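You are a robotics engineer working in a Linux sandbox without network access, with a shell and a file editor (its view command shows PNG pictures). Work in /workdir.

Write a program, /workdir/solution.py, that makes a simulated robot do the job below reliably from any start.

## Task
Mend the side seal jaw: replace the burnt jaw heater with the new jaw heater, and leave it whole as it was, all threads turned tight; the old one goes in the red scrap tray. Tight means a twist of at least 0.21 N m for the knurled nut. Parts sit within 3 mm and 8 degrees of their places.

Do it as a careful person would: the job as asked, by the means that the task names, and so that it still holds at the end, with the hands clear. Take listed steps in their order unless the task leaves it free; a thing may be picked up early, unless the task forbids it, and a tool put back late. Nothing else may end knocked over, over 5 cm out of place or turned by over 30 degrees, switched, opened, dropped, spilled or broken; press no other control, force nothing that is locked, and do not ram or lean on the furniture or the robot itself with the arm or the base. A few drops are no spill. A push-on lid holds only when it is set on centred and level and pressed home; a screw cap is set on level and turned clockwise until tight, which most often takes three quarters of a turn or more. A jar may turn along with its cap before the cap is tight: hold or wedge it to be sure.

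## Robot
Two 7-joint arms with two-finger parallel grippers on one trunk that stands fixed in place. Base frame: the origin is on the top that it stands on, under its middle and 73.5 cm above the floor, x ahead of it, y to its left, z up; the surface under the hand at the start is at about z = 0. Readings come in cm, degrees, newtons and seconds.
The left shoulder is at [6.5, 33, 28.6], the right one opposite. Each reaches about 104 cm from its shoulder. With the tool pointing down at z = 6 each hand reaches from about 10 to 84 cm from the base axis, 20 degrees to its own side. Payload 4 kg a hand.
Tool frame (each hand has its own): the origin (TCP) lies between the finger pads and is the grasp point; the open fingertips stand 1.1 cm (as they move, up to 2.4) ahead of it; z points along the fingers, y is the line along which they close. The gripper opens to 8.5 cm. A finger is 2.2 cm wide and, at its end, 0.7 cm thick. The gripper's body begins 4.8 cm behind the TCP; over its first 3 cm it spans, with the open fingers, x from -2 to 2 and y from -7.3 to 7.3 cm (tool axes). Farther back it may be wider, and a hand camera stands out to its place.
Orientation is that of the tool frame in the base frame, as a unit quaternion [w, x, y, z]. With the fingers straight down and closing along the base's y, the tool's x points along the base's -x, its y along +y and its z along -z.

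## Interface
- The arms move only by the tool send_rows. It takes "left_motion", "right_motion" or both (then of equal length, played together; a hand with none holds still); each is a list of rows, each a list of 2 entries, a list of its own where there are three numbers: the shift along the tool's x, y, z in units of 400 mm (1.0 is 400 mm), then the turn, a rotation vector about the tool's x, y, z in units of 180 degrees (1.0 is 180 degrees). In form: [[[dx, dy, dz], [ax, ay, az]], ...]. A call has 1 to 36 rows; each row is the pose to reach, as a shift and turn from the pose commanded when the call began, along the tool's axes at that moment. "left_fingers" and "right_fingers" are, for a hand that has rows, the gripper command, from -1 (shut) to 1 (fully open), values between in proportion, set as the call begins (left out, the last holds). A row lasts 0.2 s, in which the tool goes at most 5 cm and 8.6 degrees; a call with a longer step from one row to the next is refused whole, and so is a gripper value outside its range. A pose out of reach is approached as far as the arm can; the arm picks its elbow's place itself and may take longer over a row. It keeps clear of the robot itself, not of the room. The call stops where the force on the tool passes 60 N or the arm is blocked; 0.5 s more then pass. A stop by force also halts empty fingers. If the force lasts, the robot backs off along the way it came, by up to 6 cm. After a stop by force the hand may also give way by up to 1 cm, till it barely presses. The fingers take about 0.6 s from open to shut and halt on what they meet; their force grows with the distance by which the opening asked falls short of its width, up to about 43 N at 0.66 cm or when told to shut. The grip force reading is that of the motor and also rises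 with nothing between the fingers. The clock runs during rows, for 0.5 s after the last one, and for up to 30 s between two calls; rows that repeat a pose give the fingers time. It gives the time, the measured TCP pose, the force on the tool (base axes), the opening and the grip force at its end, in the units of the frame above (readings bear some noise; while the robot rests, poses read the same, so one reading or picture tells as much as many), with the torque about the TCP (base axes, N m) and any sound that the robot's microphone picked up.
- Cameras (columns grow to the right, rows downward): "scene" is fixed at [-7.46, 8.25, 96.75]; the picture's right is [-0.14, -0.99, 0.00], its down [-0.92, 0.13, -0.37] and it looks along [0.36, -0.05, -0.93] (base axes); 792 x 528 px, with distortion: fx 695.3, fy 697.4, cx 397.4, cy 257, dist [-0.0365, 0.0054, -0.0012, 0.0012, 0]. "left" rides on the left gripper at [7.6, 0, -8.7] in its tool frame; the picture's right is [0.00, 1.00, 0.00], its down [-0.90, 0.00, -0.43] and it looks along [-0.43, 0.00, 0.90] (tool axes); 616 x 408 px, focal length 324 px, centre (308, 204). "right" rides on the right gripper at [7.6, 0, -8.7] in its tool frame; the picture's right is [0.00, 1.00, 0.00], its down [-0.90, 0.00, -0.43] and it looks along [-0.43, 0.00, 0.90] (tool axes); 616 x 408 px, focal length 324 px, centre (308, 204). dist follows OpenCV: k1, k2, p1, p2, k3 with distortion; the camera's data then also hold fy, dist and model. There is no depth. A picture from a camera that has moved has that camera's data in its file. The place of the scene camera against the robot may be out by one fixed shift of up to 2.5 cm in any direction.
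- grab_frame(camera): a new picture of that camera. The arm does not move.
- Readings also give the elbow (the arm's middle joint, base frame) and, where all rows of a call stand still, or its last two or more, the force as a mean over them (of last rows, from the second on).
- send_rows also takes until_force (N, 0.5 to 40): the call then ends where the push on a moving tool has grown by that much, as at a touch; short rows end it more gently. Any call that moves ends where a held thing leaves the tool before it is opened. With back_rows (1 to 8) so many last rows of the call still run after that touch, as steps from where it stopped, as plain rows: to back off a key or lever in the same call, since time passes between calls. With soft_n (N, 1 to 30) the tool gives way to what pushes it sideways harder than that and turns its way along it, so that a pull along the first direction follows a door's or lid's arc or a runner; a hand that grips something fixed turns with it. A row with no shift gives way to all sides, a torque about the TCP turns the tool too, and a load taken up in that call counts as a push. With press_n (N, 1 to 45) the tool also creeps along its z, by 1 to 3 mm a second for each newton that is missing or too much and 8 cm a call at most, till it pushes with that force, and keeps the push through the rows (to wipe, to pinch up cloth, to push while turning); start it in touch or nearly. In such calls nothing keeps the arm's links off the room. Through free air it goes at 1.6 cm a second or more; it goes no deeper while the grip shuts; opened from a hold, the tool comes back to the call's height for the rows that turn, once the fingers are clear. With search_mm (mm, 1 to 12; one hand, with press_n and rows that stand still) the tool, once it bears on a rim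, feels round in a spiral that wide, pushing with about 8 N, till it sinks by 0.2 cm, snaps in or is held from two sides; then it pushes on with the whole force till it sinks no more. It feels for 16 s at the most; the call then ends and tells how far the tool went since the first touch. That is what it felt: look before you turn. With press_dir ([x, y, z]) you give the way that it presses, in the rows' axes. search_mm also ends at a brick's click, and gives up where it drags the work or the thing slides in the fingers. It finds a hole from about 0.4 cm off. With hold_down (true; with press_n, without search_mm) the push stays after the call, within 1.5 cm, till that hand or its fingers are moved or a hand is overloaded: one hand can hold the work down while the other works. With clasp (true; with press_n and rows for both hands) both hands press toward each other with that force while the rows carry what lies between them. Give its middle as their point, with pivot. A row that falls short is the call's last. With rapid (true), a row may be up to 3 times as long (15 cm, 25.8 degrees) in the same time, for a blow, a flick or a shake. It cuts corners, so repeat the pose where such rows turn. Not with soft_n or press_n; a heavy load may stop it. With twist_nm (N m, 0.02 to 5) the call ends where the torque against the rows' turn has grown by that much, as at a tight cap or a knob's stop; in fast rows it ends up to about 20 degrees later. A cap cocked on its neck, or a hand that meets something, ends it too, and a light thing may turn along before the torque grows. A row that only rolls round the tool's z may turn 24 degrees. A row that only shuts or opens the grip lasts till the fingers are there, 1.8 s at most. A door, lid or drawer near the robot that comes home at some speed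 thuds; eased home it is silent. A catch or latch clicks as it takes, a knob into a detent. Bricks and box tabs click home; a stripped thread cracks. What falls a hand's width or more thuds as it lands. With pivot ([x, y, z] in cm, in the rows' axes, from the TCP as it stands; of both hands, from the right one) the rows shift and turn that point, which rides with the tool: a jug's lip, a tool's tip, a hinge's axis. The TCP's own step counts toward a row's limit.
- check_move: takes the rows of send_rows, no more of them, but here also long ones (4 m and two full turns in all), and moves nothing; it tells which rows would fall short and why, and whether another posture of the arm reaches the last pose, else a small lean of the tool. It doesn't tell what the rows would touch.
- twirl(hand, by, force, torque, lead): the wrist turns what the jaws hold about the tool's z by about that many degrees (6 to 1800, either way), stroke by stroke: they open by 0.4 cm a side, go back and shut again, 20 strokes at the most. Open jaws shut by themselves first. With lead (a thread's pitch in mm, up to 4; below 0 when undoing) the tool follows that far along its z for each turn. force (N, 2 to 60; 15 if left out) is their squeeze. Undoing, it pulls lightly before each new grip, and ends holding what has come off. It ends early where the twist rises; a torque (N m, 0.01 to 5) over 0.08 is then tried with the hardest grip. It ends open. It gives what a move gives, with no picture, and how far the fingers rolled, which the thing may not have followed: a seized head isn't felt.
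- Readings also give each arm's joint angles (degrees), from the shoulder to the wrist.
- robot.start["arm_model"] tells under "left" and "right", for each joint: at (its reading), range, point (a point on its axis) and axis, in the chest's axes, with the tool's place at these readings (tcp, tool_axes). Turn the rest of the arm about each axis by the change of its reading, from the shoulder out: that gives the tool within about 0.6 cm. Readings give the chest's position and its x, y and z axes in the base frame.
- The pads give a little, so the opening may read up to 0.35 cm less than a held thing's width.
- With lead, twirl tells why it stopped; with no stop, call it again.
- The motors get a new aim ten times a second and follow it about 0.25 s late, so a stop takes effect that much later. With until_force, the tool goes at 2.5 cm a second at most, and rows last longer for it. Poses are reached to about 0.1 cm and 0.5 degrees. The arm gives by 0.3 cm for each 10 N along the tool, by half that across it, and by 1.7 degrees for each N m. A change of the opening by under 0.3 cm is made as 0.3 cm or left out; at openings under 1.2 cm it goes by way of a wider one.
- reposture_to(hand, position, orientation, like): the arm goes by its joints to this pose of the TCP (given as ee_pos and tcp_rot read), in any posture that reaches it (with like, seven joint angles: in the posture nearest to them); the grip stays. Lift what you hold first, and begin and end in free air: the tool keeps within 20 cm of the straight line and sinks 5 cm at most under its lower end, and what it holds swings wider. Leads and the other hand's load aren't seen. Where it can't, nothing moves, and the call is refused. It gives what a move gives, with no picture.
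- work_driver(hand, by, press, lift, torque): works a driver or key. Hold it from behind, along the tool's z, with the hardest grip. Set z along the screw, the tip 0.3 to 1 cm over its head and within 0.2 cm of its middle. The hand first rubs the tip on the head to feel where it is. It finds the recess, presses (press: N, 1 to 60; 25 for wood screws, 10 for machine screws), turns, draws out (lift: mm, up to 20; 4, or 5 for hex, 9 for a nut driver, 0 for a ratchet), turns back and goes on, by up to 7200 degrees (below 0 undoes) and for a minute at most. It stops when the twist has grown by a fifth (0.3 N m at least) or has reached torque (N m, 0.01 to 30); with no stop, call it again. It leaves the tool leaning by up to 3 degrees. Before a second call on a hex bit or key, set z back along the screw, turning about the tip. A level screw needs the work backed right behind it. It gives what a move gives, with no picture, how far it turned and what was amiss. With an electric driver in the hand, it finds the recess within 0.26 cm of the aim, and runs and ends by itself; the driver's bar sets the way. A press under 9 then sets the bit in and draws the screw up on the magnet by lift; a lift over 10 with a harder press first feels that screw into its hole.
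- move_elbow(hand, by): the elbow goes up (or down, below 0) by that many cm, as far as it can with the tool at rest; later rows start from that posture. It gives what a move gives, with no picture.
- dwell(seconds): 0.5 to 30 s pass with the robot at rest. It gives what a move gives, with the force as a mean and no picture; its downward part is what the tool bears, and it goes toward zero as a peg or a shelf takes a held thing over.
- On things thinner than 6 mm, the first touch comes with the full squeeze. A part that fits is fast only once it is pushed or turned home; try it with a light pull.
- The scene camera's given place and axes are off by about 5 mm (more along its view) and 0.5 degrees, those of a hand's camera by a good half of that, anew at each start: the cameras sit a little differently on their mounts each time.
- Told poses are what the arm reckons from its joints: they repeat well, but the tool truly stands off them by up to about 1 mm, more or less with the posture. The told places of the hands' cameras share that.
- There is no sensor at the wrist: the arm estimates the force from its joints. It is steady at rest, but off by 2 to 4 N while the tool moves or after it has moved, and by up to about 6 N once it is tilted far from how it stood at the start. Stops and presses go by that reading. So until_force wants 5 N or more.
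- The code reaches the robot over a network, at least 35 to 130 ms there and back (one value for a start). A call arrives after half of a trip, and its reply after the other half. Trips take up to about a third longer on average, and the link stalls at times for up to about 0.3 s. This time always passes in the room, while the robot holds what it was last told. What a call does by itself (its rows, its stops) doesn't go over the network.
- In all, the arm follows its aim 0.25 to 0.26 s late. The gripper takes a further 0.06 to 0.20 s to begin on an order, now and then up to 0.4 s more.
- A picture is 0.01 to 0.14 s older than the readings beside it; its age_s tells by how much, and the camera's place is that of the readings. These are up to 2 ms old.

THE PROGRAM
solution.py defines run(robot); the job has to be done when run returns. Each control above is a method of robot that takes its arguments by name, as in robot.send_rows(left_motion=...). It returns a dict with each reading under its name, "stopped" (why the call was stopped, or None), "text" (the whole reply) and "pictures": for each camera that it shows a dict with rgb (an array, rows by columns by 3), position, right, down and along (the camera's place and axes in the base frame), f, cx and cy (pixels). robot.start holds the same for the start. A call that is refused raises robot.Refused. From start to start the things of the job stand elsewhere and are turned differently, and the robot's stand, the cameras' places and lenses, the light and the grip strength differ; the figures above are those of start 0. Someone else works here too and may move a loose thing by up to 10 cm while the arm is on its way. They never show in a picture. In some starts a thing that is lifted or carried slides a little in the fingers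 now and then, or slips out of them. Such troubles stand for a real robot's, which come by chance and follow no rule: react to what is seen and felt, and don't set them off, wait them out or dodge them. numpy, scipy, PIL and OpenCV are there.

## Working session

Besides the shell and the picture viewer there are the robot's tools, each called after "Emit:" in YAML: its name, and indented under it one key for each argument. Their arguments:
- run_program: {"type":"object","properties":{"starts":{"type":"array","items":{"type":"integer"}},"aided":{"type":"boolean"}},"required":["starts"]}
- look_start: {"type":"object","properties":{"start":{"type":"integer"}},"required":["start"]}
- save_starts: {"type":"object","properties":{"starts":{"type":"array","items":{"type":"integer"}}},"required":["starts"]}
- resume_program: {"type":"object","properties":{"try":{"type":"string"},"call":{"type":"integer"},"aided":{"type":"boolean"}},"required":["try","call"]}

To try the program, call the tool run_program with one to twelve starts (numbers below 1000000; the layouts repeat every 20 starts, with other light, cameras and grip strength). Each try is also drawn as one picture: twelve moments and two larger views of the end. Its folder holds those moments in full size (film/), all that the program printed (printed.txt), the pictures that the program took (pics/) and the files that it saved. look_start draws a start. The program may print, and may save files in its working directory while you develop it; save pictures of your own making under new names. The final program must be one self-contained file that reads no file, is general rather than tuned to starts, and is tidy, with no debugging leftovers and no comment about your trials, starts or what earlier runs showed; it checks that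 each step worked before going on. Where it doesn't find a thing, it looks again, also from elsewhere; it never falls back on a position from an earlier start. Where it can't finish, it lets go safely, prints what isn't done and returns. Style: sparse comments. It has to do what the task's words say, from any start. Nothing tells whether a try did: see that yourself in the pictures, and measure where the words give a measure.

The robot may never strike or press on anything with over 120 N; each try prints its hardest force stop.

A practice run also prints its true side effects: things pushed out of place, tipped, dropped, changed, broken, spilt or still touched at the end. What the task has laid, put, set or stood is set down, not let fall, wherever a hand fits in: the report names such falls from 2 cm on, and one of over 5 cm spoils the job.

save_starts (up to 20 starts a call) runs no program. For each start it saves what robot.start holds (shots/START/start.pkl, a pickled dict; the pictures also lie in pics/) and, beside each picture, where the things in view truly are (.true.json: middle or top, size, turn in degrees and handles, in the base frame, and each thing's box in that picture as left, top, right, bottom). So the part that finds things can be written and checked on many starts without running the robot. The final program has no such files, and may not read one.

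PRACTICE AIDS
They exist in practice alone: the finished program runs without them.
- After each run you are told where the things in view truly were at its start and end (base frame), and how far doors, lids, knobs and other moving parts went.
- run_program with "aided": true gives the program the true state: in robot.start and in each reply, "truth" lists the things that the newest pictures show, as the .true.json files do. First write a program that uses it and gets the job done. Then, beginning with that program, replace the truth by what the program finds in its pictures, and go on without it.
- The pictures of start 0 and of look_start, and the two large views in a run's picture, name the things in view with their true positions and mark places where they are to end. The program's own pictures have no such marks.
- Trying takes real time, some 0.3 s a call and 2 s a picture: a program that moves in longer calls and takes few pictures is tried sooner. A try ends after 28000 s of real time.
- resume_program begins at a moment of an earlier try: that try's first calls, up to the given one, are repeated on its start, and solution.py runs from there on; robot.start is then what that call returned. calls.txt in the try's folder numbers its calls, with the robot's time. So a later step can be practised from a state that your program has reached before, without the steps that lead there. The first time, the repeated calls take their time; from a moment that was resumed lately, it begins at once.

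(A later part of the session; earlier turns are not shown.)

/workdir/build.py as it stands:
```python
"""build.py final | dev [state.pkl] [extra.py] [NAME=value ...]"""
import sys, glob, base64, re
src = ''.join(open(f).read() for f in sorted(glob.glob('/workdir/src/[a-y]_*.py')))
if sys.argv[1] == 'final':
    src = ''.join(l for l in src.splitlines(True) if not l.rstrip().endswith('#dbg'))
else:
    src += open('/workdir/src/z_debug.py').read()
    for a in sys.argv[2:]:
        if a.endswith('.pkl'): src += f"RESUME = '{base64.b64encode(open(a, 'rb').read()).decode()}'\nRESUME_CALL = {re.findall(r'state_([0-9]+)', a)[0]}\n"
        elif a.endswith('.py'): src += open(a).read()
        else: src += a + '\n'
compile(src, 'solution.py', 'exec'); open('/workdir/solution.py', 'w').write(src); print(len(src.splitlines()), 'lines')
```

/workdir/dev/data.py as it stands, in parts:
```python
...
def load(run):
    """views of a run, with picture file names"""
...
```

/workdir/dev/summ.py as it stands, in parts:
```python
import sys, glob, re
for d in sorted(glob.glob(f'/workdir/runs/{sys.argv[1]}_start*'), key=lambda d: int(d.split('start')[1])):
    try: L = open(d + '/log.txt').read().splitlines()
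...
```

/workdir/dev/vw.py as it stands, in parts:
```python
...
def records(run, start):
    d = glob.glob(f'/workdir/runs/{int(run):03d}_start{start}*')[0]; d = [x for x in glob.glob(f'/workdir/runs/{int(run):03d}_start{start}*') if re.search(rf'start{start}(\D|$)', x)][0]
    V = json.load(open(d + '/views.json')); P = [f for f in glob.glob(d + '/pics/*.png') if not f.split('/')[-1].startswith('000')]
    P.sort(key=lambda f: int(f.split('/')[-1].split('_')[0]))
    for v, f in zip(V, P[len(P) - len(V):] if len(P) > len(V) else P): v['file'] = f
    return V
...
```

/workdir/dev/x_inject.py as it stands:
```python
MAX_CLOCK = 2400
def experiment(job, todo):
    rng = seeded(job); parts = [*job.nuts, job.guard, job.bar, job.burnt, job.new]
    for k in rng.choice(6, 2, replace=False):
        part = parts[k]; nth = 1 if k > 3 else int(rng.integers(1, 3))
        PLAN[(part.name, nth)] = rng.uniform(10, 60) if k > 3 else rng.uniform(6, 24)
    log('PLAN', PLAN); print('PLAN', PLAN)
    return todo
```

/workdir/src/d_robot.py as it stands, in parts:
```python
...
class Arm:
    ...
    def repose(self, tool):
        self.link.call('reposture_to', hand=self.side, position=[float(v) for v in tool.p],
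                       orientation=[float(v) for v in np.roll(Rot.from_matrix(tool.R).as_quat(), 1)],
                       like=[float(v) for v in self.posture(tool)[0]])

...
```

View /workdir/runs/018_start112/film.png

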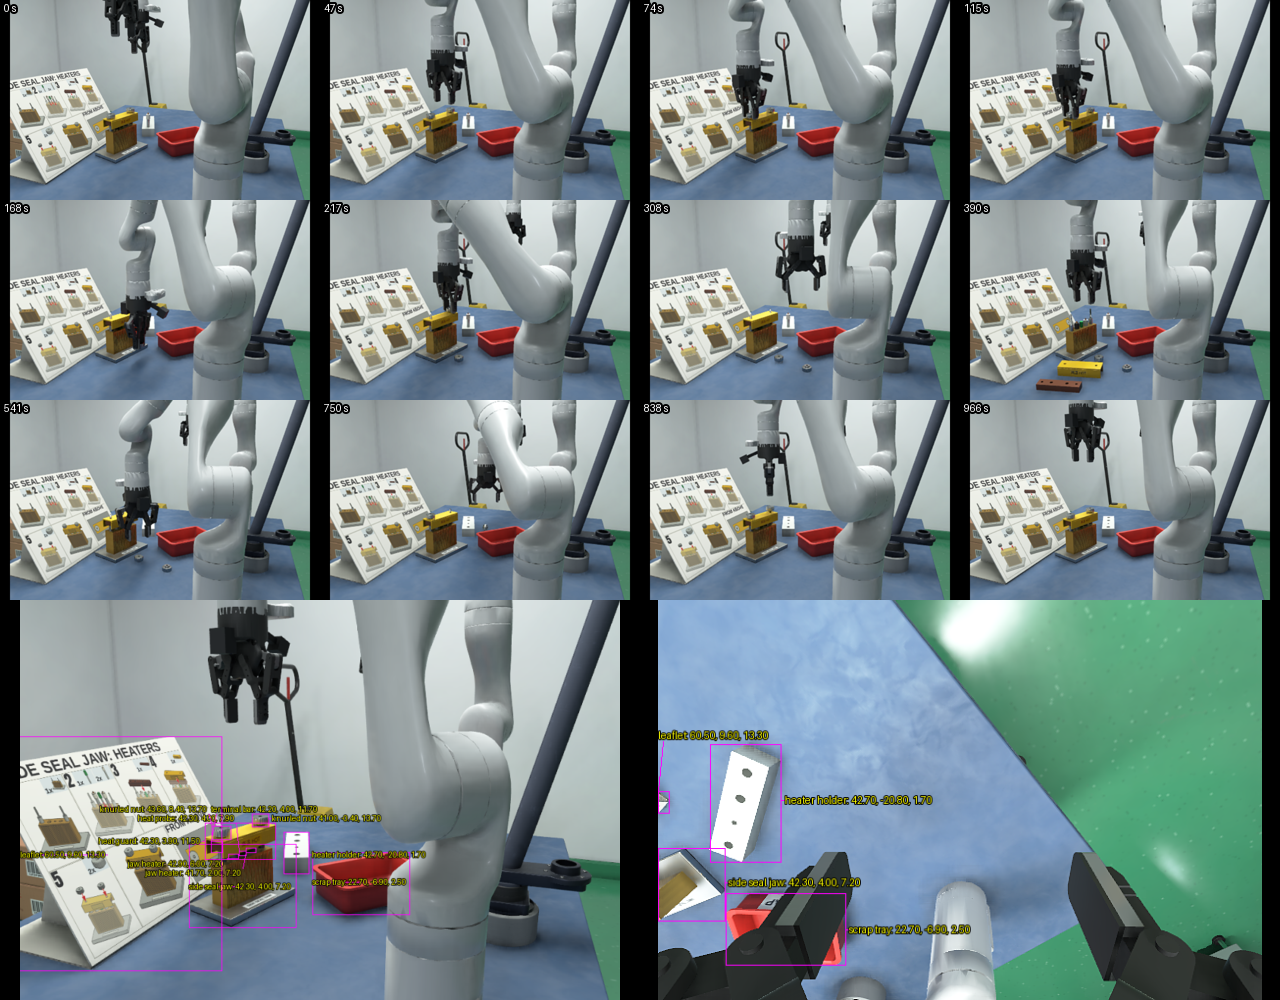

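View /workdir/runs/018_start113/film.png

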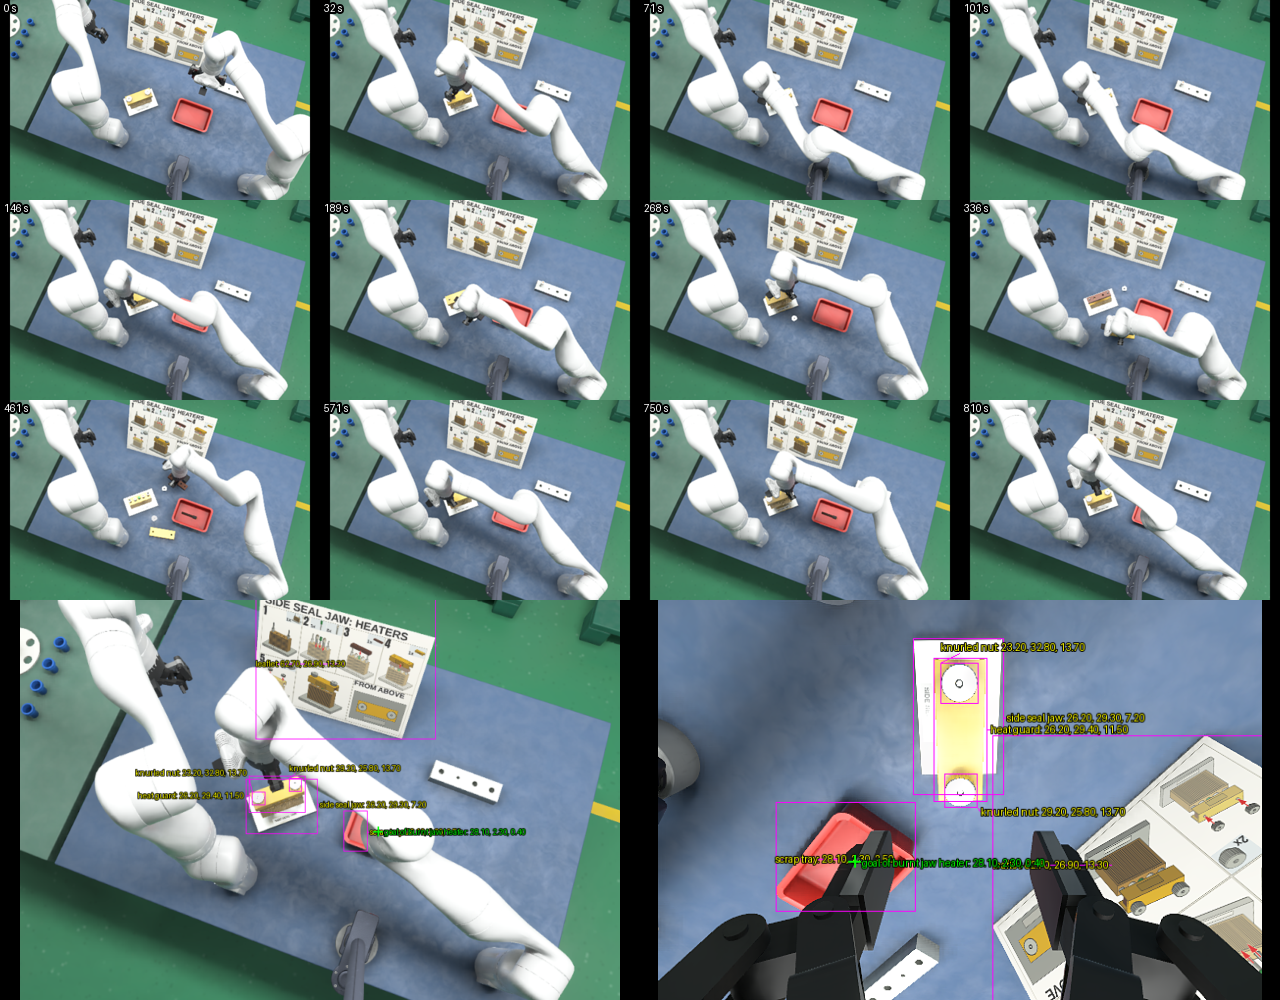

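```bash
cd /workdir; ls runs/018_start112 runs/018_start112/film; ls runs/018_start112/pics | head -8; ls runs/018_start112/pics | wc -l; tail -5 runs/018_start112/calls.txt; cat runs/018_start112/printed.txt
```

```text
runs/018_start112:
calls.txt
film
film.png
pics
printed.txt
solution.py

runs/018_start112/film:
00_0s.png
01_47s.png
02_74s.png
03_115s.png
04_168s.png
05_217s.png
06_308s.png
07_390s.png
08_541s.png
09_750s.png
10_838s.png
11_966s.png
000_left.json
000_left.png
000_right.json
000_right.png
000_scene.json
000_scene.png
004_right.json
004_right.png
154
392 957.2 s twirl
393 958.4 s send_rows
394 963.4 s send_rows
395 963.5 s grab_frame
396 965.7 s send_rows
the second nut slipped out of the fingers; trying again
The heater is replaced and both nuts are tight.
```

```bash
cd /workdir && cat > dev/chk.py <<'E'
"""chk.py RUN: per try, the tray after scrapping, the jaw before and after the swap, and the last picture."""
import sys, glob, json, cv2, numpy as np
rows=[]
for d in sorted(glob.glob(f'/workdir/runs/{sys.argv[1]}_start*'), key=lambda s:int(s.split('start')[-1])):
    P=[]
    for f in sorted(glob.glob(d+'/pics/*.png')):
        if 'scene' in f: continue
        im=cv2.imread(f).astype(int); j=json.load(open(f[:-4]+'.json')); b,g,r=np.moveaxis(im,2,0)
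        red=((r>g*1.7)&(r>b*1.7)&(r>110)); pos=np.array(j['position'])
        c=im[60:260,230:390]; green=((c[...,1]>c[...,2]*1.35)&(c[...,1]>c[...,0]*1.05)).sum(); yellow=((c[...,2]>c[...,0]*1.4)&(c[...,1]>c[...,0]*1.3)).sum()
        P.append(dict(f=f,red=red.sum(),z=pos[2],green=green,yellow=yellow,im=im.astype(np.uint8)))
    n=len(P); tray=max(P[n//3:],key=lambda p:p['red']*(p['z']<27))
    k=P.index(tray) if False else [i for i,p in enumerate(P) if p is tray][0]
    bare=[i for i,p in enumerate(P) if abs(p['z']-28.7)<1.2 and 25<p['green']<500 and p['yellow']>900]
    pick=[P[bare[0]] if bare else P[0], tray, P[[i for i in bare if i>k][0]] if [i for i in bare if i>k] else P[0], P[-1]]
    ims=[p['im'][:340,138:478] if p is not tray else cv2.resize(p['im'],(513,340)) for p in pick]
    row=np.hstack(ims); cv2.putText(row,d.split('/')[-1],(4,20),0,0.7,(255,0,255),2); rows.append(cv2.resize(row,None,fx=0.55,fy=0.55,interpolation=cv2.INTER_AREA))
if len(rows)%2: rows.append(rows[0]*0)
h=len(rows)//2; cv2.imwrite('/tmp/chk.png',np.hstack([np.vstack(rows[:h]),np.vstack(rows[h:])]))
E
python3 dev/chk.py 018
```

```text
(no output)
```

View /tmp/chk.png

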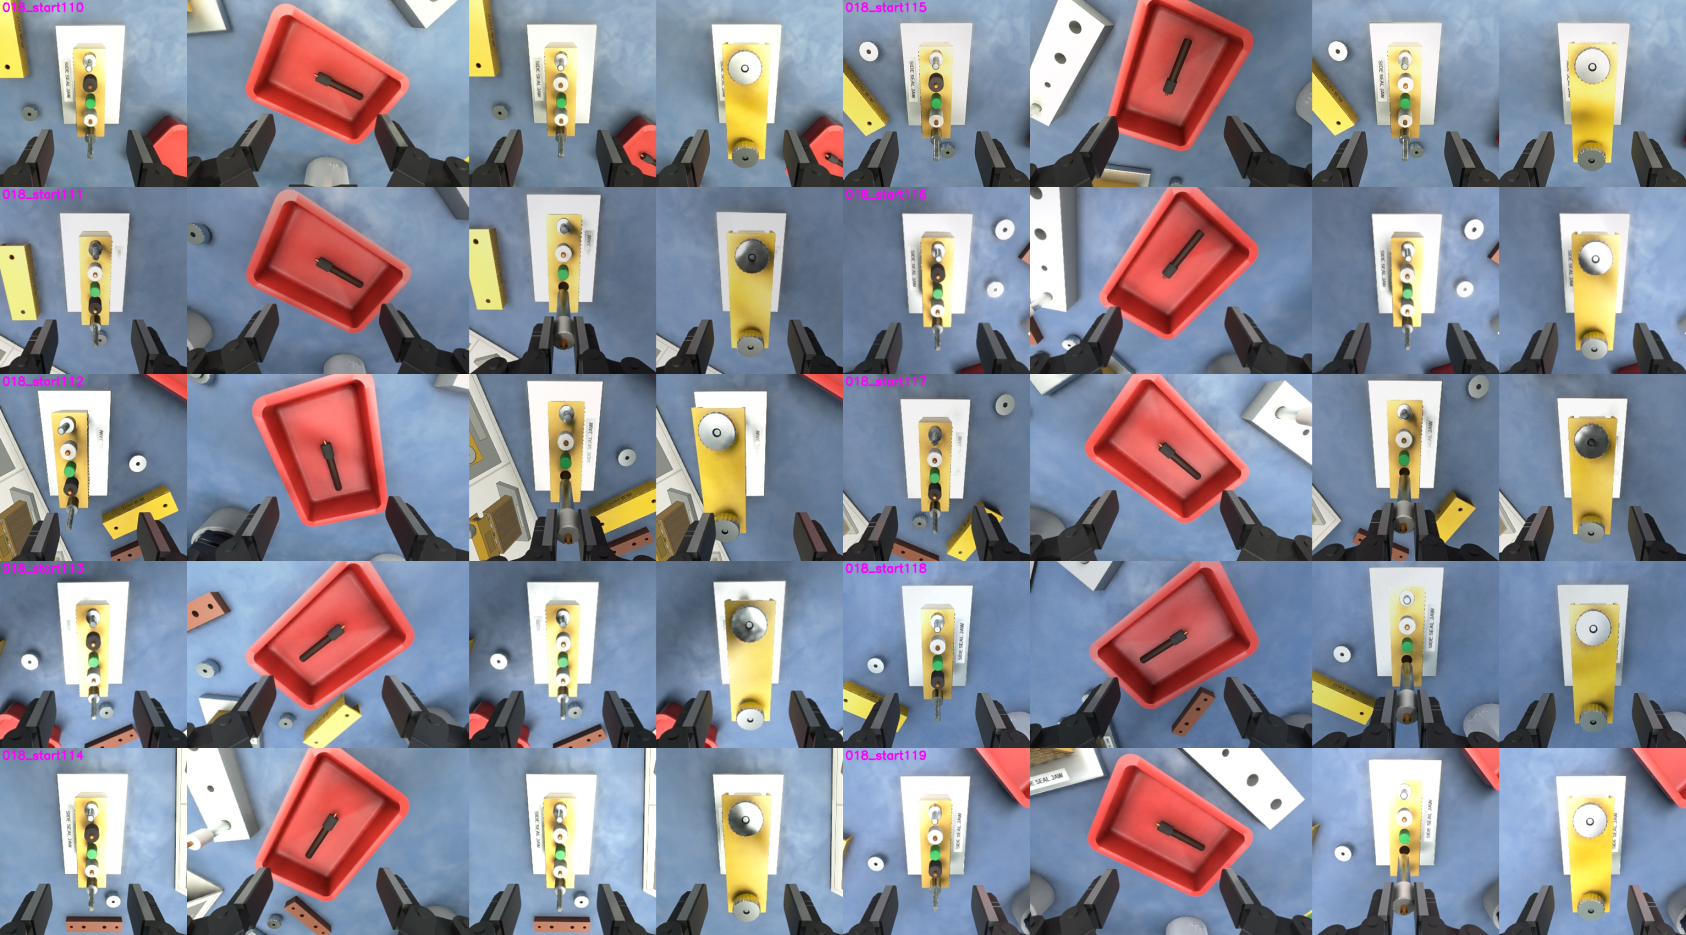

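```bash
cd /workdir && python3 build.py dev dev/x_inject.py && cat dev/summ.py | head -30
```

```text
1552 lines
import sys, glob, re
for d in sorted(glob.glob(f'/workdir/runs/{sys.argv[1]}_start*'), key=lambda d: int(d.split('start')[1])):
    try: L = open(d + '/log.txt').read().splitlines()
    except OSError: print(d, 'no log'); continue
    last = [l for l in L if re.match(r'  \d+ t', l)][-1].split()
    print('==', d.split('/')[-1], 'calls', last[0], last[1], 'last step:', [l for l in L if l.startswith('STEP')][-1][5:])
    n = 0
    for l in L:
        if l.startswith('OOPS') or 'BIG' in l and not l.startswith(('survey', 'candidate')) or 'left the tool' in l or 'passed' in l:
            n += 1
            if n <= int(sys.argv[2] if len(sys.argv) > 2 else 6): print('    ', l[:190])
```

Emit:
run_program:
  starts: [0,3,6,10,11,12,13,14,15,16,17,18]
  aided: true

```text
start 0: the program ran to its end; ended at 822 s after 378 calls; force stops 0; side effects: none; picture: runs/019_start0/film.png
truly, at the start (base frame, cm): side seal jaw middle [28.8, 14.5, 7.2], turned -64.0 degrees; jaw heater middle [43.1, -14.4, 5.0], turned -121.0 degrees; heat guard middle [28.8, 14.5, 11.5], turned -64.0 degrees; knurled nut middle [26.8, 18.6, 13.7], turned -64.0 degrees; knurled nut middle [30.8, 10.4, 13.7], turned -64.0 degrees; red scrap tray top [25.5, -22.0, 0.4], turned -90.0 degrees; leaflet middle [54.7, 15.5, 13.3], turned -89.0 degrees; heater holder middle [39.6, -20.1, 1.7], turned -121.0 degrees
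truly, at the end (base frame, cm): side seal jaw middle [28.7, 14.4, 7.2], turned -65.0 degrees; heat guard middle [28.7, 14.3, 11.5], turned -65.0 degrees; knurled nut middle [26.8, 18.6, 13.7], turned -177.0 degrees; knurled nut middle [30.7, 10.3, 13.7], turned 58.0 degrees; burnt jaw heater middle [25.4, -24.2, 1.1], turned -170.0 degrees; red scrap tray top [25.5, -22.0, 0.4], turned -90.0 degrees; leaflet middle [54.7, 15.5, 13.3], turned -89.0 degrees
PLAN {('first nut', 1): 20.36119627825065, ('burnt heater', 1): 27.47522117297398}
the first nut slipped out of the fingers; trying again
the burnt heater slipped out of the fingers; trying again
the first nut is not between the fingers; trying again
The heater is replaced and both nuts are tight.

start 3: the program ran to its end; ended at 861 s after 379 calls; force stops 0; side effects: none; picture: runs/019_start3/film.png
truly, at the start (base frame, cm): side seal jaw middle [31.4, 31.5, 7.2], turned -125.0 degrees; jaw heater middle [48.9, -6.4, 5.0], turned -100.0 degrees; jaw heater middle [30.2, 29.7, 7.2], turned -125.0 degrees; heat probe middle [31.4, 31.5, 7.9], turned -125.0 degrees; terminal bar middle [31.4, 31.5, 11.8], turned -125.0 degrees; heat guard middle [31.4, 31.5, 11.5], turned -125.0 degrees; knurled nut middle [34.1, 35.2, 13.7], turned -125.0 degrees; knurled nut middle [28.8, 27.7, 13.7], turned -125.0 degrees; burnt jaw heater middle [32.6, 33.2, 7.2], turned -125.0 degrees; red scrap tray top [30.5, -12.0, 0.4], turned -90.0 degrees; scrap tray middle [30.5, -12.0, 2.5], turned -90.0 degrees; heater holder middle [47.8, -13.0, 1.7], turned -100.0 degrees; leaflet middle [64.8, 20.2, 13.3], turned -94.0 degrees
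truly, at the end (base frame, cm): side seal jaw middle [31.4, 31.5, 7.2], turned -125.0 degrees; jaw heater middle [32.5, 33.2, 7.2], turned -3.0 degrees; jaw heater middle [30.1, 29.8, 7.2], turned -125.0 degrees; heat probe middle [31.3, 31.5, 7.9], turned -125.0 degrees; heat guard middle [31.4, 31.6, 11.5], turned -126.0 degrees; knurled nut middle [34.0, 35.2, 13.7], turned 116.0 degrees; knurled nut middle [28.7, 27.8, 13.7], turned 28.0 degrees; burnt jaw heater middle [30.5, -10.0, 1.1], turned 66.0 degrees; red scrap tray top [30.5, -12.0, 0.4], turned -90.0 degrees; leaflet middle [64.9, 20.3, 13.3], turned -94.0 degrees
PLAN {('second nut', 1): 6.8595973834774435, ('first nut', 1): 23.064471027951498}
the second nut slipped out of the fingers; trying again
the fingers met something above the heat guard; trying again
The heater is replaced and both nuts are tight.

start 6: the program ran to its end; ended at 951 s after 439 calls; force stops 0; side effects: jaw heater burnt was dropped, not set down; picture: runs/019_start6/film.png
truly, at the start (base frame, cm): side seal jaw middle [13.3, 3.5, 7.2], turned -71.0 degrees; jaw heater middle [36.4, -8.8, 5.0], turned -81.0 degrees; heat guard middle [13.3, 3.5, 11.5], turned -71.0 degrees; knurled nut middle [11.7, 7.9, 13.7], turned -71.0 degrees; knurled nut middle [14.8, -0.8, 13.7], turned -71.0 degrees; red scrap tray top [20.5, -22.0, 0.4], turned -90.0 degrees; heater holder middle [37.5, -15.5, 1.7], turned -81.0 degrees; leaflet middle [55.7, -1.0, 13.3], turned -90.0 degrees; scrap tray middle [20.5, -22.0, 2.5], turned -90.0 degrees
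truly, at the end (base frame, cm): side seal jaw middle [13.4, 3.5, 7.2], turned -70.0 degrees; heat guard middle [13.3, 3.4, 11.5], turned -70.0 degrees; knurled nut middle [11.8, 7.8, 13.7], turned -173.0 degrees; knurled nut middle [14.9, -0.8, 13.7], turned -140.0 degrees; burnt jaw heater middle [23.0, -22.4, 1.1], turned -161.0 degrees; red scrap tray top [20.5, -22.0, 0.4], turned -90.0 degrees; scrap tray middle [20.5, -22.0, 2.5], turned -90.0 degrees; heater holder middle [37.5, -15.5, 1.7], turned -81.0 degrees
PLAN {('heat guard', 2): 17.952515770078442, ('burnt heater', 1): 19.23906599425175}
the burnt heater slipped out of the fingers; trying again
the heat guard slipped out of the fingers; trying again
The heater is replaced and both nuts are tight.

start 10: the program ran to its end; ended at 919 s after 419 calls; force stops 0; side effects: none; picture: runs/019_start10/film.png
truly, at the start (base frame, cm): side seal jaw middle [28.6, 1.2, 7.2], turned -146.0 degrees; jaw heater middle [43.2, -13.8, 5.0], turned -103.0 degrees; jaw heater middle [26.9, 0.0, 7.2], turned -146.0 degrees; heat probe middle [28.6, 1.2, 7.9], turned -146.0 degrees; heat guard middle [28.6, 1.2, 11.5], turned -146.0 degrees; knurled nut middle [32.4, 3.8, 13.7], turned -146.0 degrees; knurled nut middle [24.8, -1.4, 13.7], turned -146.0 degrees; burnt jaw heater middle [30.4, 2.4, 7.2], turned -146.0 degrees; heater holder middle [41.7, -20.4, 1.7], turned -103.0 degrees; leaflet middle [60.0, 6.6, 13.3], turned -93.0 degrees; scrap tray middle [25.5, -22.0, 2.5], turned -90.0 degrees
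truly, at the end (base frame, cm): side seal jaw middle [28.6, 1.3, 7.2], turned -146.0 degrees; jaw heater middle [30.3, 2.5, 7.2], turned -170.0 degrees; jaw heater middle [26.8, 0.1, 7.2], turned -146.0 degrees; heat probe middle [28.6, 1.3, 7.9], turned -146.0 degrees; heat guard middle [28.6, 1.4, 11.5], turned -145.0 degrees; knurled nut middle [32.4, 3.9, 13.7], turned 128.0 degrees; knurled nut middle [24.7, -1.3, 13.7], turned -35.0 degrees; burnt jaw heater middle [25.4, -23.4, 1.1], turned -59.0 degrees; red scrap tray top [25.5, -22.0, 0.4], turned -90.0 degrees; scrap tray middle [25.5, -22.0, 2.5], turned -90.0 degrees; leaflet middle [60.0, 6.6, 13.3], turned -93.0 degrees; heater holder middle [41.7, -20.4, 1.7], turned -103.0 degrees
PLAN {('second nut', 2): 7.12524287235187, ('new heater', 1): 35.26536981889596}
the burnt heater is not between the fingers; trying again
the new heater slipped out of the fingers; trying again
the second nut slipped out of the fingers; trying again
The heater is replaced and both nuts are tight.

start 11: the program ran to its end; ended at 895 s after 400 calls; force stops 0; side effects: none; picture: runs/019_start11/film.png
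truly, at the start (base frame, cm): side seal jaw middle [26.7, 13.1, 7.2], turned -129.0 degrees; jaw heater middle [45.6, -13.8, 5.0], turned -101.0 degrees; terminal bar middle [26.7, 13.1, 11.8], turned -129.0 degrees; heat guard middle [26.7, 13.1, 11.5], turned -129.0 degrees; knurled nut middle [29.6, 16.7, 13.7], turned -129.0 degrees; knurled nut middle [23.8, 9.5, 13.7], turned -129.0 degrees; red scrap tray top [25.5, -17.0, 0.4], turned -90.0 degrees; leaflet middle [57.5, 22.4, 13.3], turned -79.0 degrees; heater holder middle [44.3, -20.4, 1.7], turned -101.0 degrees; scrap tray middle [25.5, -17.0, 2.5], turned -90.0 degrees
truly, at the end (base frame, cm): side seal jaw middle [26.7, 13.1, 7.2], turned -129.0 degrees; terminal bar middle [26.8, 13.1, 11.7], turned -129.0 degrees; heat guard middle [26.7, 13.0, 11.5], turned -129.0 degrees; knurled nut middle [29.5, 16.7, 13.7], turned 123.0 degrees; knurled nut middle [23.8, 9.5, 13.7], turned 46.0 degrees; burnt jaw heater middle [25.5, -18.8, 1.1], turned -95.0 degrees; red scrap tray top [25.5, -17.0, 0.4], turned -90.0 degrees; leaflet middle [57.5, 22.4, 13.3], turned -79.0 degrees; scrap tray middle [25.5, -17.0, 2.5], turned -90.0 degrees
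PLAN {('heat guard', 2): 17.32204023858147, ('first nut', 2): 21.903239123709824}
the heat guard slipped out of the fingers; trying again
the first nut slipped out of the fingers; trying again
The heater is replaced and both nuts are tight.

start 12: the program ran to its end; ended at 935 s after 412 calls; force stops 0; side effects: none; picture: runs/019_start12/film.png
truly, at the start (base frame, cm): side seal jaw middle [42.2, 4.0, 7.2], turned -106.0 degrees; jaw heater middle [40.2, -14.6, 5.0], turned -68.0 degrees; jaw heater middle [41.6, 2.0, 7.2], turned -106.0 degrees; terminal bar middle [42.2, 4.0, 11.8], turned -106.0 degrees; heat guard middle [42.2, 4.0, 11.5], turned -106.0 degrees; knurled nut middle [43.5, 8.4, 13.7], turned -106.0 degrees; knurled nut middle [40.9, -0.4, 13.7], turned -106.0 degrees; burnt jaw heater middle [42.8, 6.0, 7.2], turned -106.0 degrees; red scrap tray top [22.7, -6.9, 0.4], turned 47.0 degrees; heater holder middle [42.7, -20.8, 1.7], turned -68.0 degrees; scrap tray middle [22.7, -6.9, 2.5], turned 47.0 degrees; leaflet middle [60.5, 9.6, 13.3], turned -90.0 degrees
truly, at the end (base frame, cm): side seal jaw middle [42.2, 4.0, 7.2], turned -106.0 degrees; jaw heater middle [42.8, 5.9, 7.2], turned -124.0 degrees; jaw heater middle [41.7, 1.9, 7.2], turned -106.0 degrees; terminal bar middle [42.2, 3.9, 11.7], turned -106.0 degrees; heat guard middle [42.3, 4.0, 11.5], turned -106.0 degrees; knurled nut middle [43.5, 8.4, 13.7], turned -106.0 degrees; knurled nut middle [40.9, -0.5, 13.7], turned -2.0 degrees; leaflet middle [60.5, 9.6, 13.3], turned -90.0 degrees; scrap tray middle [22.7, -6.9, 2.5], turned 47.0 degrees; heater holder middle [42.7, -20.8, 1.7], turned -68.0 degrees
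PLAN {('new heater', 1): 10.73728434657565, ('terminal bar', 2): 7.888705568669047}
the new heater slipped out of the fingers; trying again
the terminal bar slipped out of the fingers; trying again
The heater is replaced and both nuts are tight.

start 13: the program ran to its end; ended at 985 s after 459 calls; force stops 0; side effects: none; picture: runs/019_start13/film.png
truly, at the start (base frame, cm): side seal jaw middle [26.2, 29.3, 7.2], turned -49.0 degrees; jaw heater middle [47.8, -6.7, 5.0], turned -92.0 degrees; jaw heater middle [27.5, 27.7, 7.2], turned -49.0 degrees; heat probe middle [26.2, 29.3, 7.9], turned -49.0 degrees; terminal bar middle [26.2, 29.3, 11.8], turned -49.0 degrees; heat guard middle [26.2, 29.3, 11.5], turned -49.0 degrees; knurled nut middle [23.2, 32.8, 13.7], turned -49.0 degrees; knurled nut middle [29.2, 25.8, 13.7], turned -49.0 degrees; burnt jaw heater middle [24.8, 30.9, 7.2], turned -49.0 degrees; red scrap tray top [28.1, 2.3, 0.4], turned -91.0 degrees; scrap tray middle [28.1, 2.3, 2.5], turned -91.0 degrees; heater holder middle [47.5, -13.5, 1.7], turned -92.0 degrees; leaflet middle [62.7, 26.9, 13.3], turned -88.0 degrees
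truly, at the end (base frame, cm): side seal jaw middle [26.2, 29.3, 7.2], turned -49.0 degrees; jaw heater middle [24.8, 30.9, 7.2], turned 22.0 degrees; jaw heater middle [27.6, 27.8, 7.2], turned -49.0 degrees; heat probe middle [26.2, 29.3, 7.9], turned -49.0 degrees; terminal bar middle [26.1, 29.4, 11.7], turned -49.0 degrees; heat guard middle [26.2, 29.4, 11.5], turned -49.0 degrees; knurled nut middle [23.2, 32.8, 13.7], turned -98.0 degrees; knurled nut middle [29.2, 25.8, 13.7], turned -82.0 degrees; burnt jaw heater middle [28.1, 3.7, 1.1], turned 50.0 degrees; red scrap tray top [28.1, 2.3, 0.4], turned -91.0 degrees; scrap tray middle [28.1, 2.3, 2.5], turned -91.0 degrees; leaflet middle [62.7, 26.9, 13.3], turned -88.0 degrees
PLAN {('second nut', 1): 12.420214271273338, ('new heater', 1): 13.444658491113406}
the second nut slipped out of the fingers; trying again
the new heater slipped out of the fingers; trying again
the arm fell short; trying again
the second nut did not meet the table; trying again
the second nut is not between the fingers; trying again
The heater is replaced and both nuts are tight.

start 14: the program ran to its end; ended at 1028 s after 450 calls; force stops 0; side effects: none; picture: runs/019_start14/film.png
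truly, at the start (base frame, cm): side seal jaw middle [30.0, 30.4, 7.2], turned -111.0 degrees; jaw heater middle [42.3, -1.4, 5.0], turned -53.0 degrees; jaw heater middle [29.3, 28.5, 7.2], turned -111.0 degrees; heat probe middle [30.0, 30.4, 7.9], turned -111.0 degrees; terminal bar middle [30.0, 30.4, 11.8], turned -111.0 degrees; heat guard middle [30.0, 30.4, 11.5], turned -111.0 degrees; knurled nut middle [31.7, 34.7, 13.7], turned -111.0 degrees; knurled nut middle [28.4, 26.1, 13.7], turned -111.0 degrees; burnt jaw heater middle [30.8, 32.4, 7.2], turned -111.0 degrees; red scrap tray top [30.5, -7.0, 0.4], turned -90.0 degrees; scrap tray middle [30.5, -7.0, 2.5], turned -90.0 degrees; heater holder middle [46.4, -6.8, 1.7], turned -53.0 degrees; leaflet middle [53.6, 32.9, 13.3], turned -100.0 degrees
truly, at the end (base frame, cm): side seal jaw middle [30.1, 30.4, 7.2], turned -111.0 degrees; jaw heater middle [30.9, 32.4, 7.2], turned 60.0 degrees; jaw heater middle [29.4, 28.4, 7.2], turned -111.0 degrees; heat probe middle [30.1, 30.4, 7.9], turned -111.0 degrees; terminal bar middle [30.1, 30.4, 11.7], turned -111.0 degrees; heat guard middle [30.2, 30.5, 11.5], turned -111.0 degrees; knurled nut middle [31.7, 34.7, 13.7], turned 128.0 degrees; knurled nut middle [28.5, 26.1, 13.7], turned 68.0 degrees; burnt jaw heater middle [30.6, -5.1, 1.1], turned 19.0 degrees; red scrap tray top [30.5, -7.0, 0.4], turned -90.0 degrees; leaflet middle [53.6, 32.9, 13.3], turned -100.0 degrees
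PLAN {('second nut', 2): 9.590686702153583, ('terminal bar', 2): 20.809038690714992}
the terminal bar is not between the fingers; trying again
the terminal bar slipped out of the fingers; trying again
the second nut slipped out of the fingers; trying again
The heater is replaced and both nuts are tight.

start 15: the program ran to its end; ended at 1027 s after 472 calls; force stops 0; side effects: none; picture: runs/019_start15/film.png
truly, at the start (base frame, cm): side seal jaw middle [33.4, 0.2, 7.2], turned -168.0 degrees; jaw heater middle [47.0, -16.3, 5.0], turned -107.0 degrees; jaw heater middle [31.4, -0.2, 7.2], turned -168.0 degrees; heat probe middle [33.4, 0.2, 7.9], turned -168.0 degrees; heat guard middle [33.4, 0.2, 11.5], turned -168.0 degrees; knurled nut middle [37.9, 1.2, 13.7], turned -168.0 degrees; knurled nut middle [28.9, -0.8, 13.7], turned -168.0 degrees; burnt jaw heater middle [35.5, 0.6, 7.2], turned -168.0 degrees; red scrap tray top [30.5, -27.0, 0.4], turned -90.0 degrees; heater holder middle [45.0, -22.8, 1.7], turned -107.0 degrees; scrap tray middle [30.5, -27.0, 2.5], turned -90.0 degrees; leaflet middle [63.0, -5.0, 13.3], turned -94.0 degrees
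truly, at the end (base frame, cm): side seal jaw middle [33.3, 0.4, 7.2], turned -168.0 degrees; jaw heater middle [35.3, 0.8, 7.2], turned -45.0 degrees; jaw heater middle [31.2, 0.0, 7.2], turned -168.0 degrees; heat probe middle [33.3, 0.4, 7.9], turned -168.0 degrees; heat guard middle [33.4, 0.4, 11.5], turned -168.0 degrees; knurled nut middle [37.8, 1.3, 13.7], turned -167.0 degrees; knurled nut middle [28.8, -0.6, 13.7], turned 150.0 degrees; burnt jaw heater middle [30.5, -28.8, 1.1], turned -178.0 degrees; red scrap tray top [30.6, -27.0, 0.4], turned -90.0 degrees; leaflet middle [63.0, -5.0, 13.3], turned -94.0 degrees; heater holder middle [45.0, -22.8, 1.7], turned -107.0 degrees; scrap tray middle [30.6, -27.0, 2.5], turned -90.0 degrees
PLAN {('second nut', 1): 12.265421798637094, ('burnt heater', 1): 39.358424131453475}
the second nut slipped out of the fingers; trying again
the burnt heater slipped out of the fingers; trying again
the second nut did not meet the table; trying again
the second nut slipped out of the fingers; trying again
the second nut slipped out of the fingers; trying again
The heater is replaced and both nuts are tight.

start 16: the program ran to its end; ended at 895 s after 376 calls; force stops 0; side effects: none; picture: runs/019_start16/film.png
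truly, at the start (base frame, cm): side seal jaw middle [24.0, 19.0, 7.2], turned -113.0 degrees; jaw heater middle [37.8, 1.9, 5.0], turned -67.0 degrees; terminal bar middle [24.0, 19.0, 11.8], turned -113.0 degrees; heat guard middle [24.0, 19.0, 11.5], turned -113.0 degrees; knurled nut middle [25.8, 23.3, 13.7], turned -113.0 degrees; knurled nut middle [22.2, 14.8, 13.7], turned -113.0 degrees; red scrap tray top [25.5, -12.0, 0.4], turned -90.0 degrees; heater holder middle [40.4, -4.3, 1.7], turned -67.0 degrees; leaflet middle [59.7, 16.9, 13.3], turned -86.0 degrees; scrap tray middle [25.5, -12.0, 2.5], turned -90.0 degrees
truly, at the end (base frame, cm): side seal jaw middle [24.0, 19.0, 7.2], turned -113.0 degrees; jaw heater middle [24.8, 21.0, 7.2], turned -47.0 degrees; terminal bar middle [24.0, 19.0, 11.7], turned -113.0 degrees; heat guard middle [24.0, 19.0, 11.5], turned -113.0 degrees; knurled nut middle [25.8, 23.3, 13.7], turned 72.0 degrees; knurled nut middle [22.2, 14.8, 13.7], turned -19.0 degrees; red scrap tray top [25.5, -12.0, 0.4], turned -90.0 degrees; heater holder middle [40.4, -4.3, 1.7], turned -67.0 degrees; leaflet middle [59.7, 16.9, 13.3], turned -86.0 degrees; scrap tray middle [25.5, -12.0, 2.5], turned -90.0 degrees
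PLAN {('burnt heater', 1): 44.53396431081387, ('heat guard', 2): 16.306502547418802}
the burnt heater slipped out of the fingers; trying again
the heat guard slipped out of the fingers; trying again
The heater is replaced and both nuts are tight.

start 17: the program ran to its end; ended at 993 s after 441 calls; force stops 0; side effects: none; picture: runs/019_start17/film.png
truly, at the start (base frame, cm): side seal jaw middle [33.4, 11.4, 7.2], turned -117.0 degrees; jaw heater middle [41.8, -17.9, 5.0], turned -84.0 degrees; jaw heater middle [32.5, 9.5, 7.2], turned -117.0 degrees; terminal bar middle [33.4, 11.4, 11.8], turned -117.0 degrees; heat guard middle [33.4, 11.4, 11.5], turned -117.0 degrees; knurled nut middle [35.5, 15.5, 13.7], turned -117.0 degrees; knurled nut middle [31.3, 7.3, 13.7], turned -117.0 degrees; burnt jaw heater middle [34.4, 13.2, 7.2], turned -117.0 degrees; red scrap tray top [29.2, -11.0, 0.4], turned 85.0 degrees; scrap tray middle [29.2, -11.0, 2.5], turned 85.0 degrees; leaflet middle [61.2, -1.4, 13.3], turned -89.0 degrees; heater holder middle [42.6, -24.6, 1.7], turned -84.0 degrees
truly, at the end (base frame, cm): side seal jaw middle [33.4, 11.4, 7.2], turned -117.0 degrees; jaw heater middle [34.3, 13.2, 7.2], turned -144.0 degrees; jaw heater middle [32.4, 9.5, 7.2], turned -117.0 degrees; terminal bar middle [33.4, 11.4, 11.7], turned -117.0 degrees; heat guard middle [33.4, 11.3, 11.5], turned -117.0 degrees; knurled nut middle [35.5, 15.5, 13.7], turned 103.0 degrees; knurled nut middle [31.3, 7.3, 13.7], turned -3.0 degrees; burnt jaw heater middle [28.9, -12.9, 1.1], turned -22.0 degrees; leaflet middle [61.2, -1.4, 13.3], turned -89.0 degrees; scrap tray middle [29.2, -11.0, 2.5], turned 85.0 degrees
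PLAN {('first nut', 1): 6.229481051415028, ('terminal bar', 1): 17.65474436192774}
the first nut slipped out of the fingers; trying again
the terminal bar slipped out of the fingers; trying again
the new heater slipped out of the fingers; trying again
The heater is replaced and both nuts are tight.

start 18: the program ran to its end; ended at 953 s after 429 calls; force stops 0; side effects: none; picture: runs/019_start18/film.png
truly, at the start (base frame, cm): side seal jaw middle [30.6, 30.0, 7.2], turned -47.0 degrees; jaw heater middle [46.7, -1.5, 5.0], turned -93.0 degrees; terminal bar middle [30.6, 30.0, 11.8], turned -47.0 degrees; heat guard middle [30.6, 30.0, 11.5], turned -47.0 degrees; knurled nut middle [27.5, 33.4, 13.7], turned -47.0 degrees; knurled nut middle [33.7, 26.6, 13.7], turned -47.0 degrees; red scrap tray top [33.1, 0.2, 0.4], turned 75.0 degrees; scrap tray middle [33.1, 0.2, 2.5], turned 75.0 degrees; heater holder middle [46.3, -8.2, 1.7], turned -93.0 degrees; leaflet middle [59.8, 24.9, 13.3], turned -84.0 degrees
truly, at the end (base frame, cm): side seal jaw middle [30.6, 30.0, 7.2], turned -47.0 degrees; heat guard middle [30.7, 30.0, 11.5], turned -47.0 degrees; knurled nut middle [27.5, 33.4, 13.7], turned -171.0 degrees; knurled nut middle [33.7, 26.6, 13.7], turned 123.0 degrees; burnt jaw heater middle [33.5, 2.1, 1.1], turned 139.0 degrees; red scrap tray top [33.1, 0.2, 0.4], turned 75.0 degrees; leaflet middle [60.9, 23.6, 13.3], turned -87.0 degrees; scrap tray middle [33.1, 0.2, 2.5], turned 75.0 degrees
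PLAN {('second nut', 1): 22.225565998238974, ('heat guard', 1): 16.632976796928524}
the heat guard slipped out of the fingers; trying again
the terminal bar slipped out of the fingers; trying again
The heater is replaced and both nuts are tight.
```

```bash
cd /workdir && python3 dev/summ.py 019 8 | cut -c1-170
```

```text
== 019_start0 calls 378 t822.1 last step: fit the second nut call 323 t 661.1
     OOPS the first nut slipped out of the fingers call 58
     OOPS the burnt heater slipped out of the fingers call 166
     hold first nut [26.68, 18.49, 14.82] u [0.0, 0.0, 1.0] score 0.56 sup 0.60 err [0.08, 0.09, -0.38] tilt 180 BIG
     insert False True 0.52 first nut [26.7, 18.47, 14.82] u [0.0, 0.0, 1.0] score 0.00  err [0.1, 0.07, -0.38] tilt 180 BIG
     hold first nut [26.81, 18.66, 13.99] u [0.01, 0.01, 1.0] score 0.63 sup 0.73 err [0.01, 0.06, -0.31] tilt 180 BIG
     insert True True -0.31 first nut [26.83, 18.63, 13.99] u [0.01, 0.01, 1.0] score 0.00  err [0.03, 0.03, -0.31] tilt 180 BIG
     OOPS the first nut is not between the fingers call 282
== 019_start3 calls 379 t861.0 last step: fit the second nut call 302 t 671.1
     OOPS the second nut slipped out of the fingers call 105
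     OOPS the fingers met something above the heat guard call 211
== 019_start6 calls 439 t950.8 last step: fit the second nut call 374 t 792.8
     OOPS the burnt heater slipped out of the fingers call 170
     OOPS the heat guard slipped out of the fingers call 240
== 019_start10 calls 419 t919.2 last step: fit the second nut call 334 t 732.5
     OOPS the burnt heater is not between the fingers call 153
     OOPS the new heater slipped out of the fingers call 188
     OOPS the second nut slipped out of the fingers call 345
== 019_start11 calls 400 t895.1 last step: fit the second nut call 341 t 737.3
     OOPS the heat guard slipped out of the fingers call 213
     OOPS the first nut slipped out of the fingers call 271
== 019_start12 calls 412 t935.2 last step: fit the second nut call 352 t 777.5
     OOPS the new heater slipped out of the fingers call 192
     OOPS the terminal bar slipped out of the fingers call 237
== 019_start13 calls 459 t985.4 last step: fit the second nut call 314 t 676.8
     OOPS the second nut slipped out of the fingers call 108
     OOPS the new heater slipped out of the fingers call 187
     OOPS the arm fell short call 338
     OOPS the second nut did not meet the table call 374
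     shows second nut 0.02 second nut [57.28, -2.38, 0.8] u [0.0, -0.0, 1.0] score 0.01 sup 0.02 err [-0.52, 6.62, 0.0] tilt 0 BIG
     OOPS the second nut is not between the fingers call 395
== 019_start14 calls 450 t1028.0 last step: fit the second nut call 327 t 725.0
     shows terminal bar 0.00 terminal bar [22.87, 11.44, 0.81] u [0.0, -0.0, 1.0] score 0.00 sup 0.00 err [3.27, -7.86, 0.01] tilt 0 dyaw 2.5 BIG
     OOPS the terminal bar is not between the fingers call 193
     sight terminal bar [21.91, 18.14, 0.81] u [0.0, -0.0, 1.0] score 0.36 sup 0.34 err [2.31, -1.16, 0.01] tilt 0 dyaw 3.1 BIG
     examine terminal bar [23.58, 15.74, 1.4] u [-0.74, -0.67, 0.0] score 0.09 sup 0.09 err [3.98, -3.56, 0.6] tilt 0 dyaw -25.1 BIG
     OOPS the terminal bar slipped out of the fingers call 210
     OOPS the second nut slipped out of the fingers call 337
== 019_start15 calls 472 t1026.7 last step: fit the second nut call 303 t 657.5
     sight jaw [33.12, 0.61, 0.0] u [0.0, 0.0, 1.0] score 0.86 sup 0.86 err [-0.28, 0.41, 0.0] tilt 0 dyaw 0.2 BIG
     OOPS the second nut slipped out of the fingers call 107
     OOPS the burnt heater slipped out of the fingers call 162
     OOPS the second nut did not meet the table call 335
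       358 t773.1 send_rows l n8 [42.54, 18.16, 9.37] yp[49.0, 35.0] g0.0 F[0.6, 0.7, -1.1] J[47, 35, -2, 119, 54, 46, 37] stopped in row 6 (left hand): the held thing le
     OOPS the second nut slipped out of the fingers call 358
       379 t812.0 send_rows l n35 [42.15, 19.03, 6.83] yp[-245.0, -23.0] g0.0 F[0.2, 0.5, -0.5] J[-24, 37, -40, 130, 29, 8, 28] stopped in row 10 (left hand): the held th
     OOPS the second nut slipped out of the fingers call 379
== 019_start16 calls 376 t894.7 last step: fit the second nut call 319 t 739.6
     OOPS the burnt heater slipped out of the fingers call 157
     OOPS the heat guard slipped out of the fingers call 235
== 019_start17 calls 441 t993.3 last step: fit the second nut call 383 t 838.1
     sight jaw [33.73, 11.53, 0.0] u [-0.0, 0.0, 1.0] score 0.56 sup 0.55 err [0.33, 0.13, 0.0] tilt 0 dyaw 0.0 BIG
     OOPS the first nut slipped out of the fingers call 59
     OOPS the terminal bar slipped out of the fingers call 147
       192 t432.9 send_rows l n4 [41.8, -17.87, 14.07] yp[-234.0, -0.0] g0.0 F[1.9, 2.8, -2.3] J[72, 55, 43, 60, -35, 77, 19] stopped in row 4 (left hand): the held thing
     OOPS the new heater slipped out of the fingers call 192
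     hold first nut [54.02, 28.05, 3.53] u [0.1, 0.17, 0.98] score 0.73 sup 0.90 err [-0.08, -0.15, -0.27] tilt 1 BIG
== 019_start18 calls 429 t952.5 last step: fit the second nut call 372 t 787.8
     sight jaw [30.97, 29.88, 0.0] u [-0.0, -0.0, 1.0] score 0.72 sup 0.77 err [0.37, -0.12, 0.0] tilt 0 dyaw -0.8 BIG
     OOPS the heat guard slipped out of the fingers call 125
       204 t437.7 send_rows l n12 [30.91, 43.33, 11.45] yp[-206.0, 0.0] g0.0 F[0.1, 0.5, 0.8] J[5, 16, 33, 135, -15, 32, 66] stopped in row 5 (left hand): the held thing 
     OOPS the terminal bar slipped out of the fingers call 204
```

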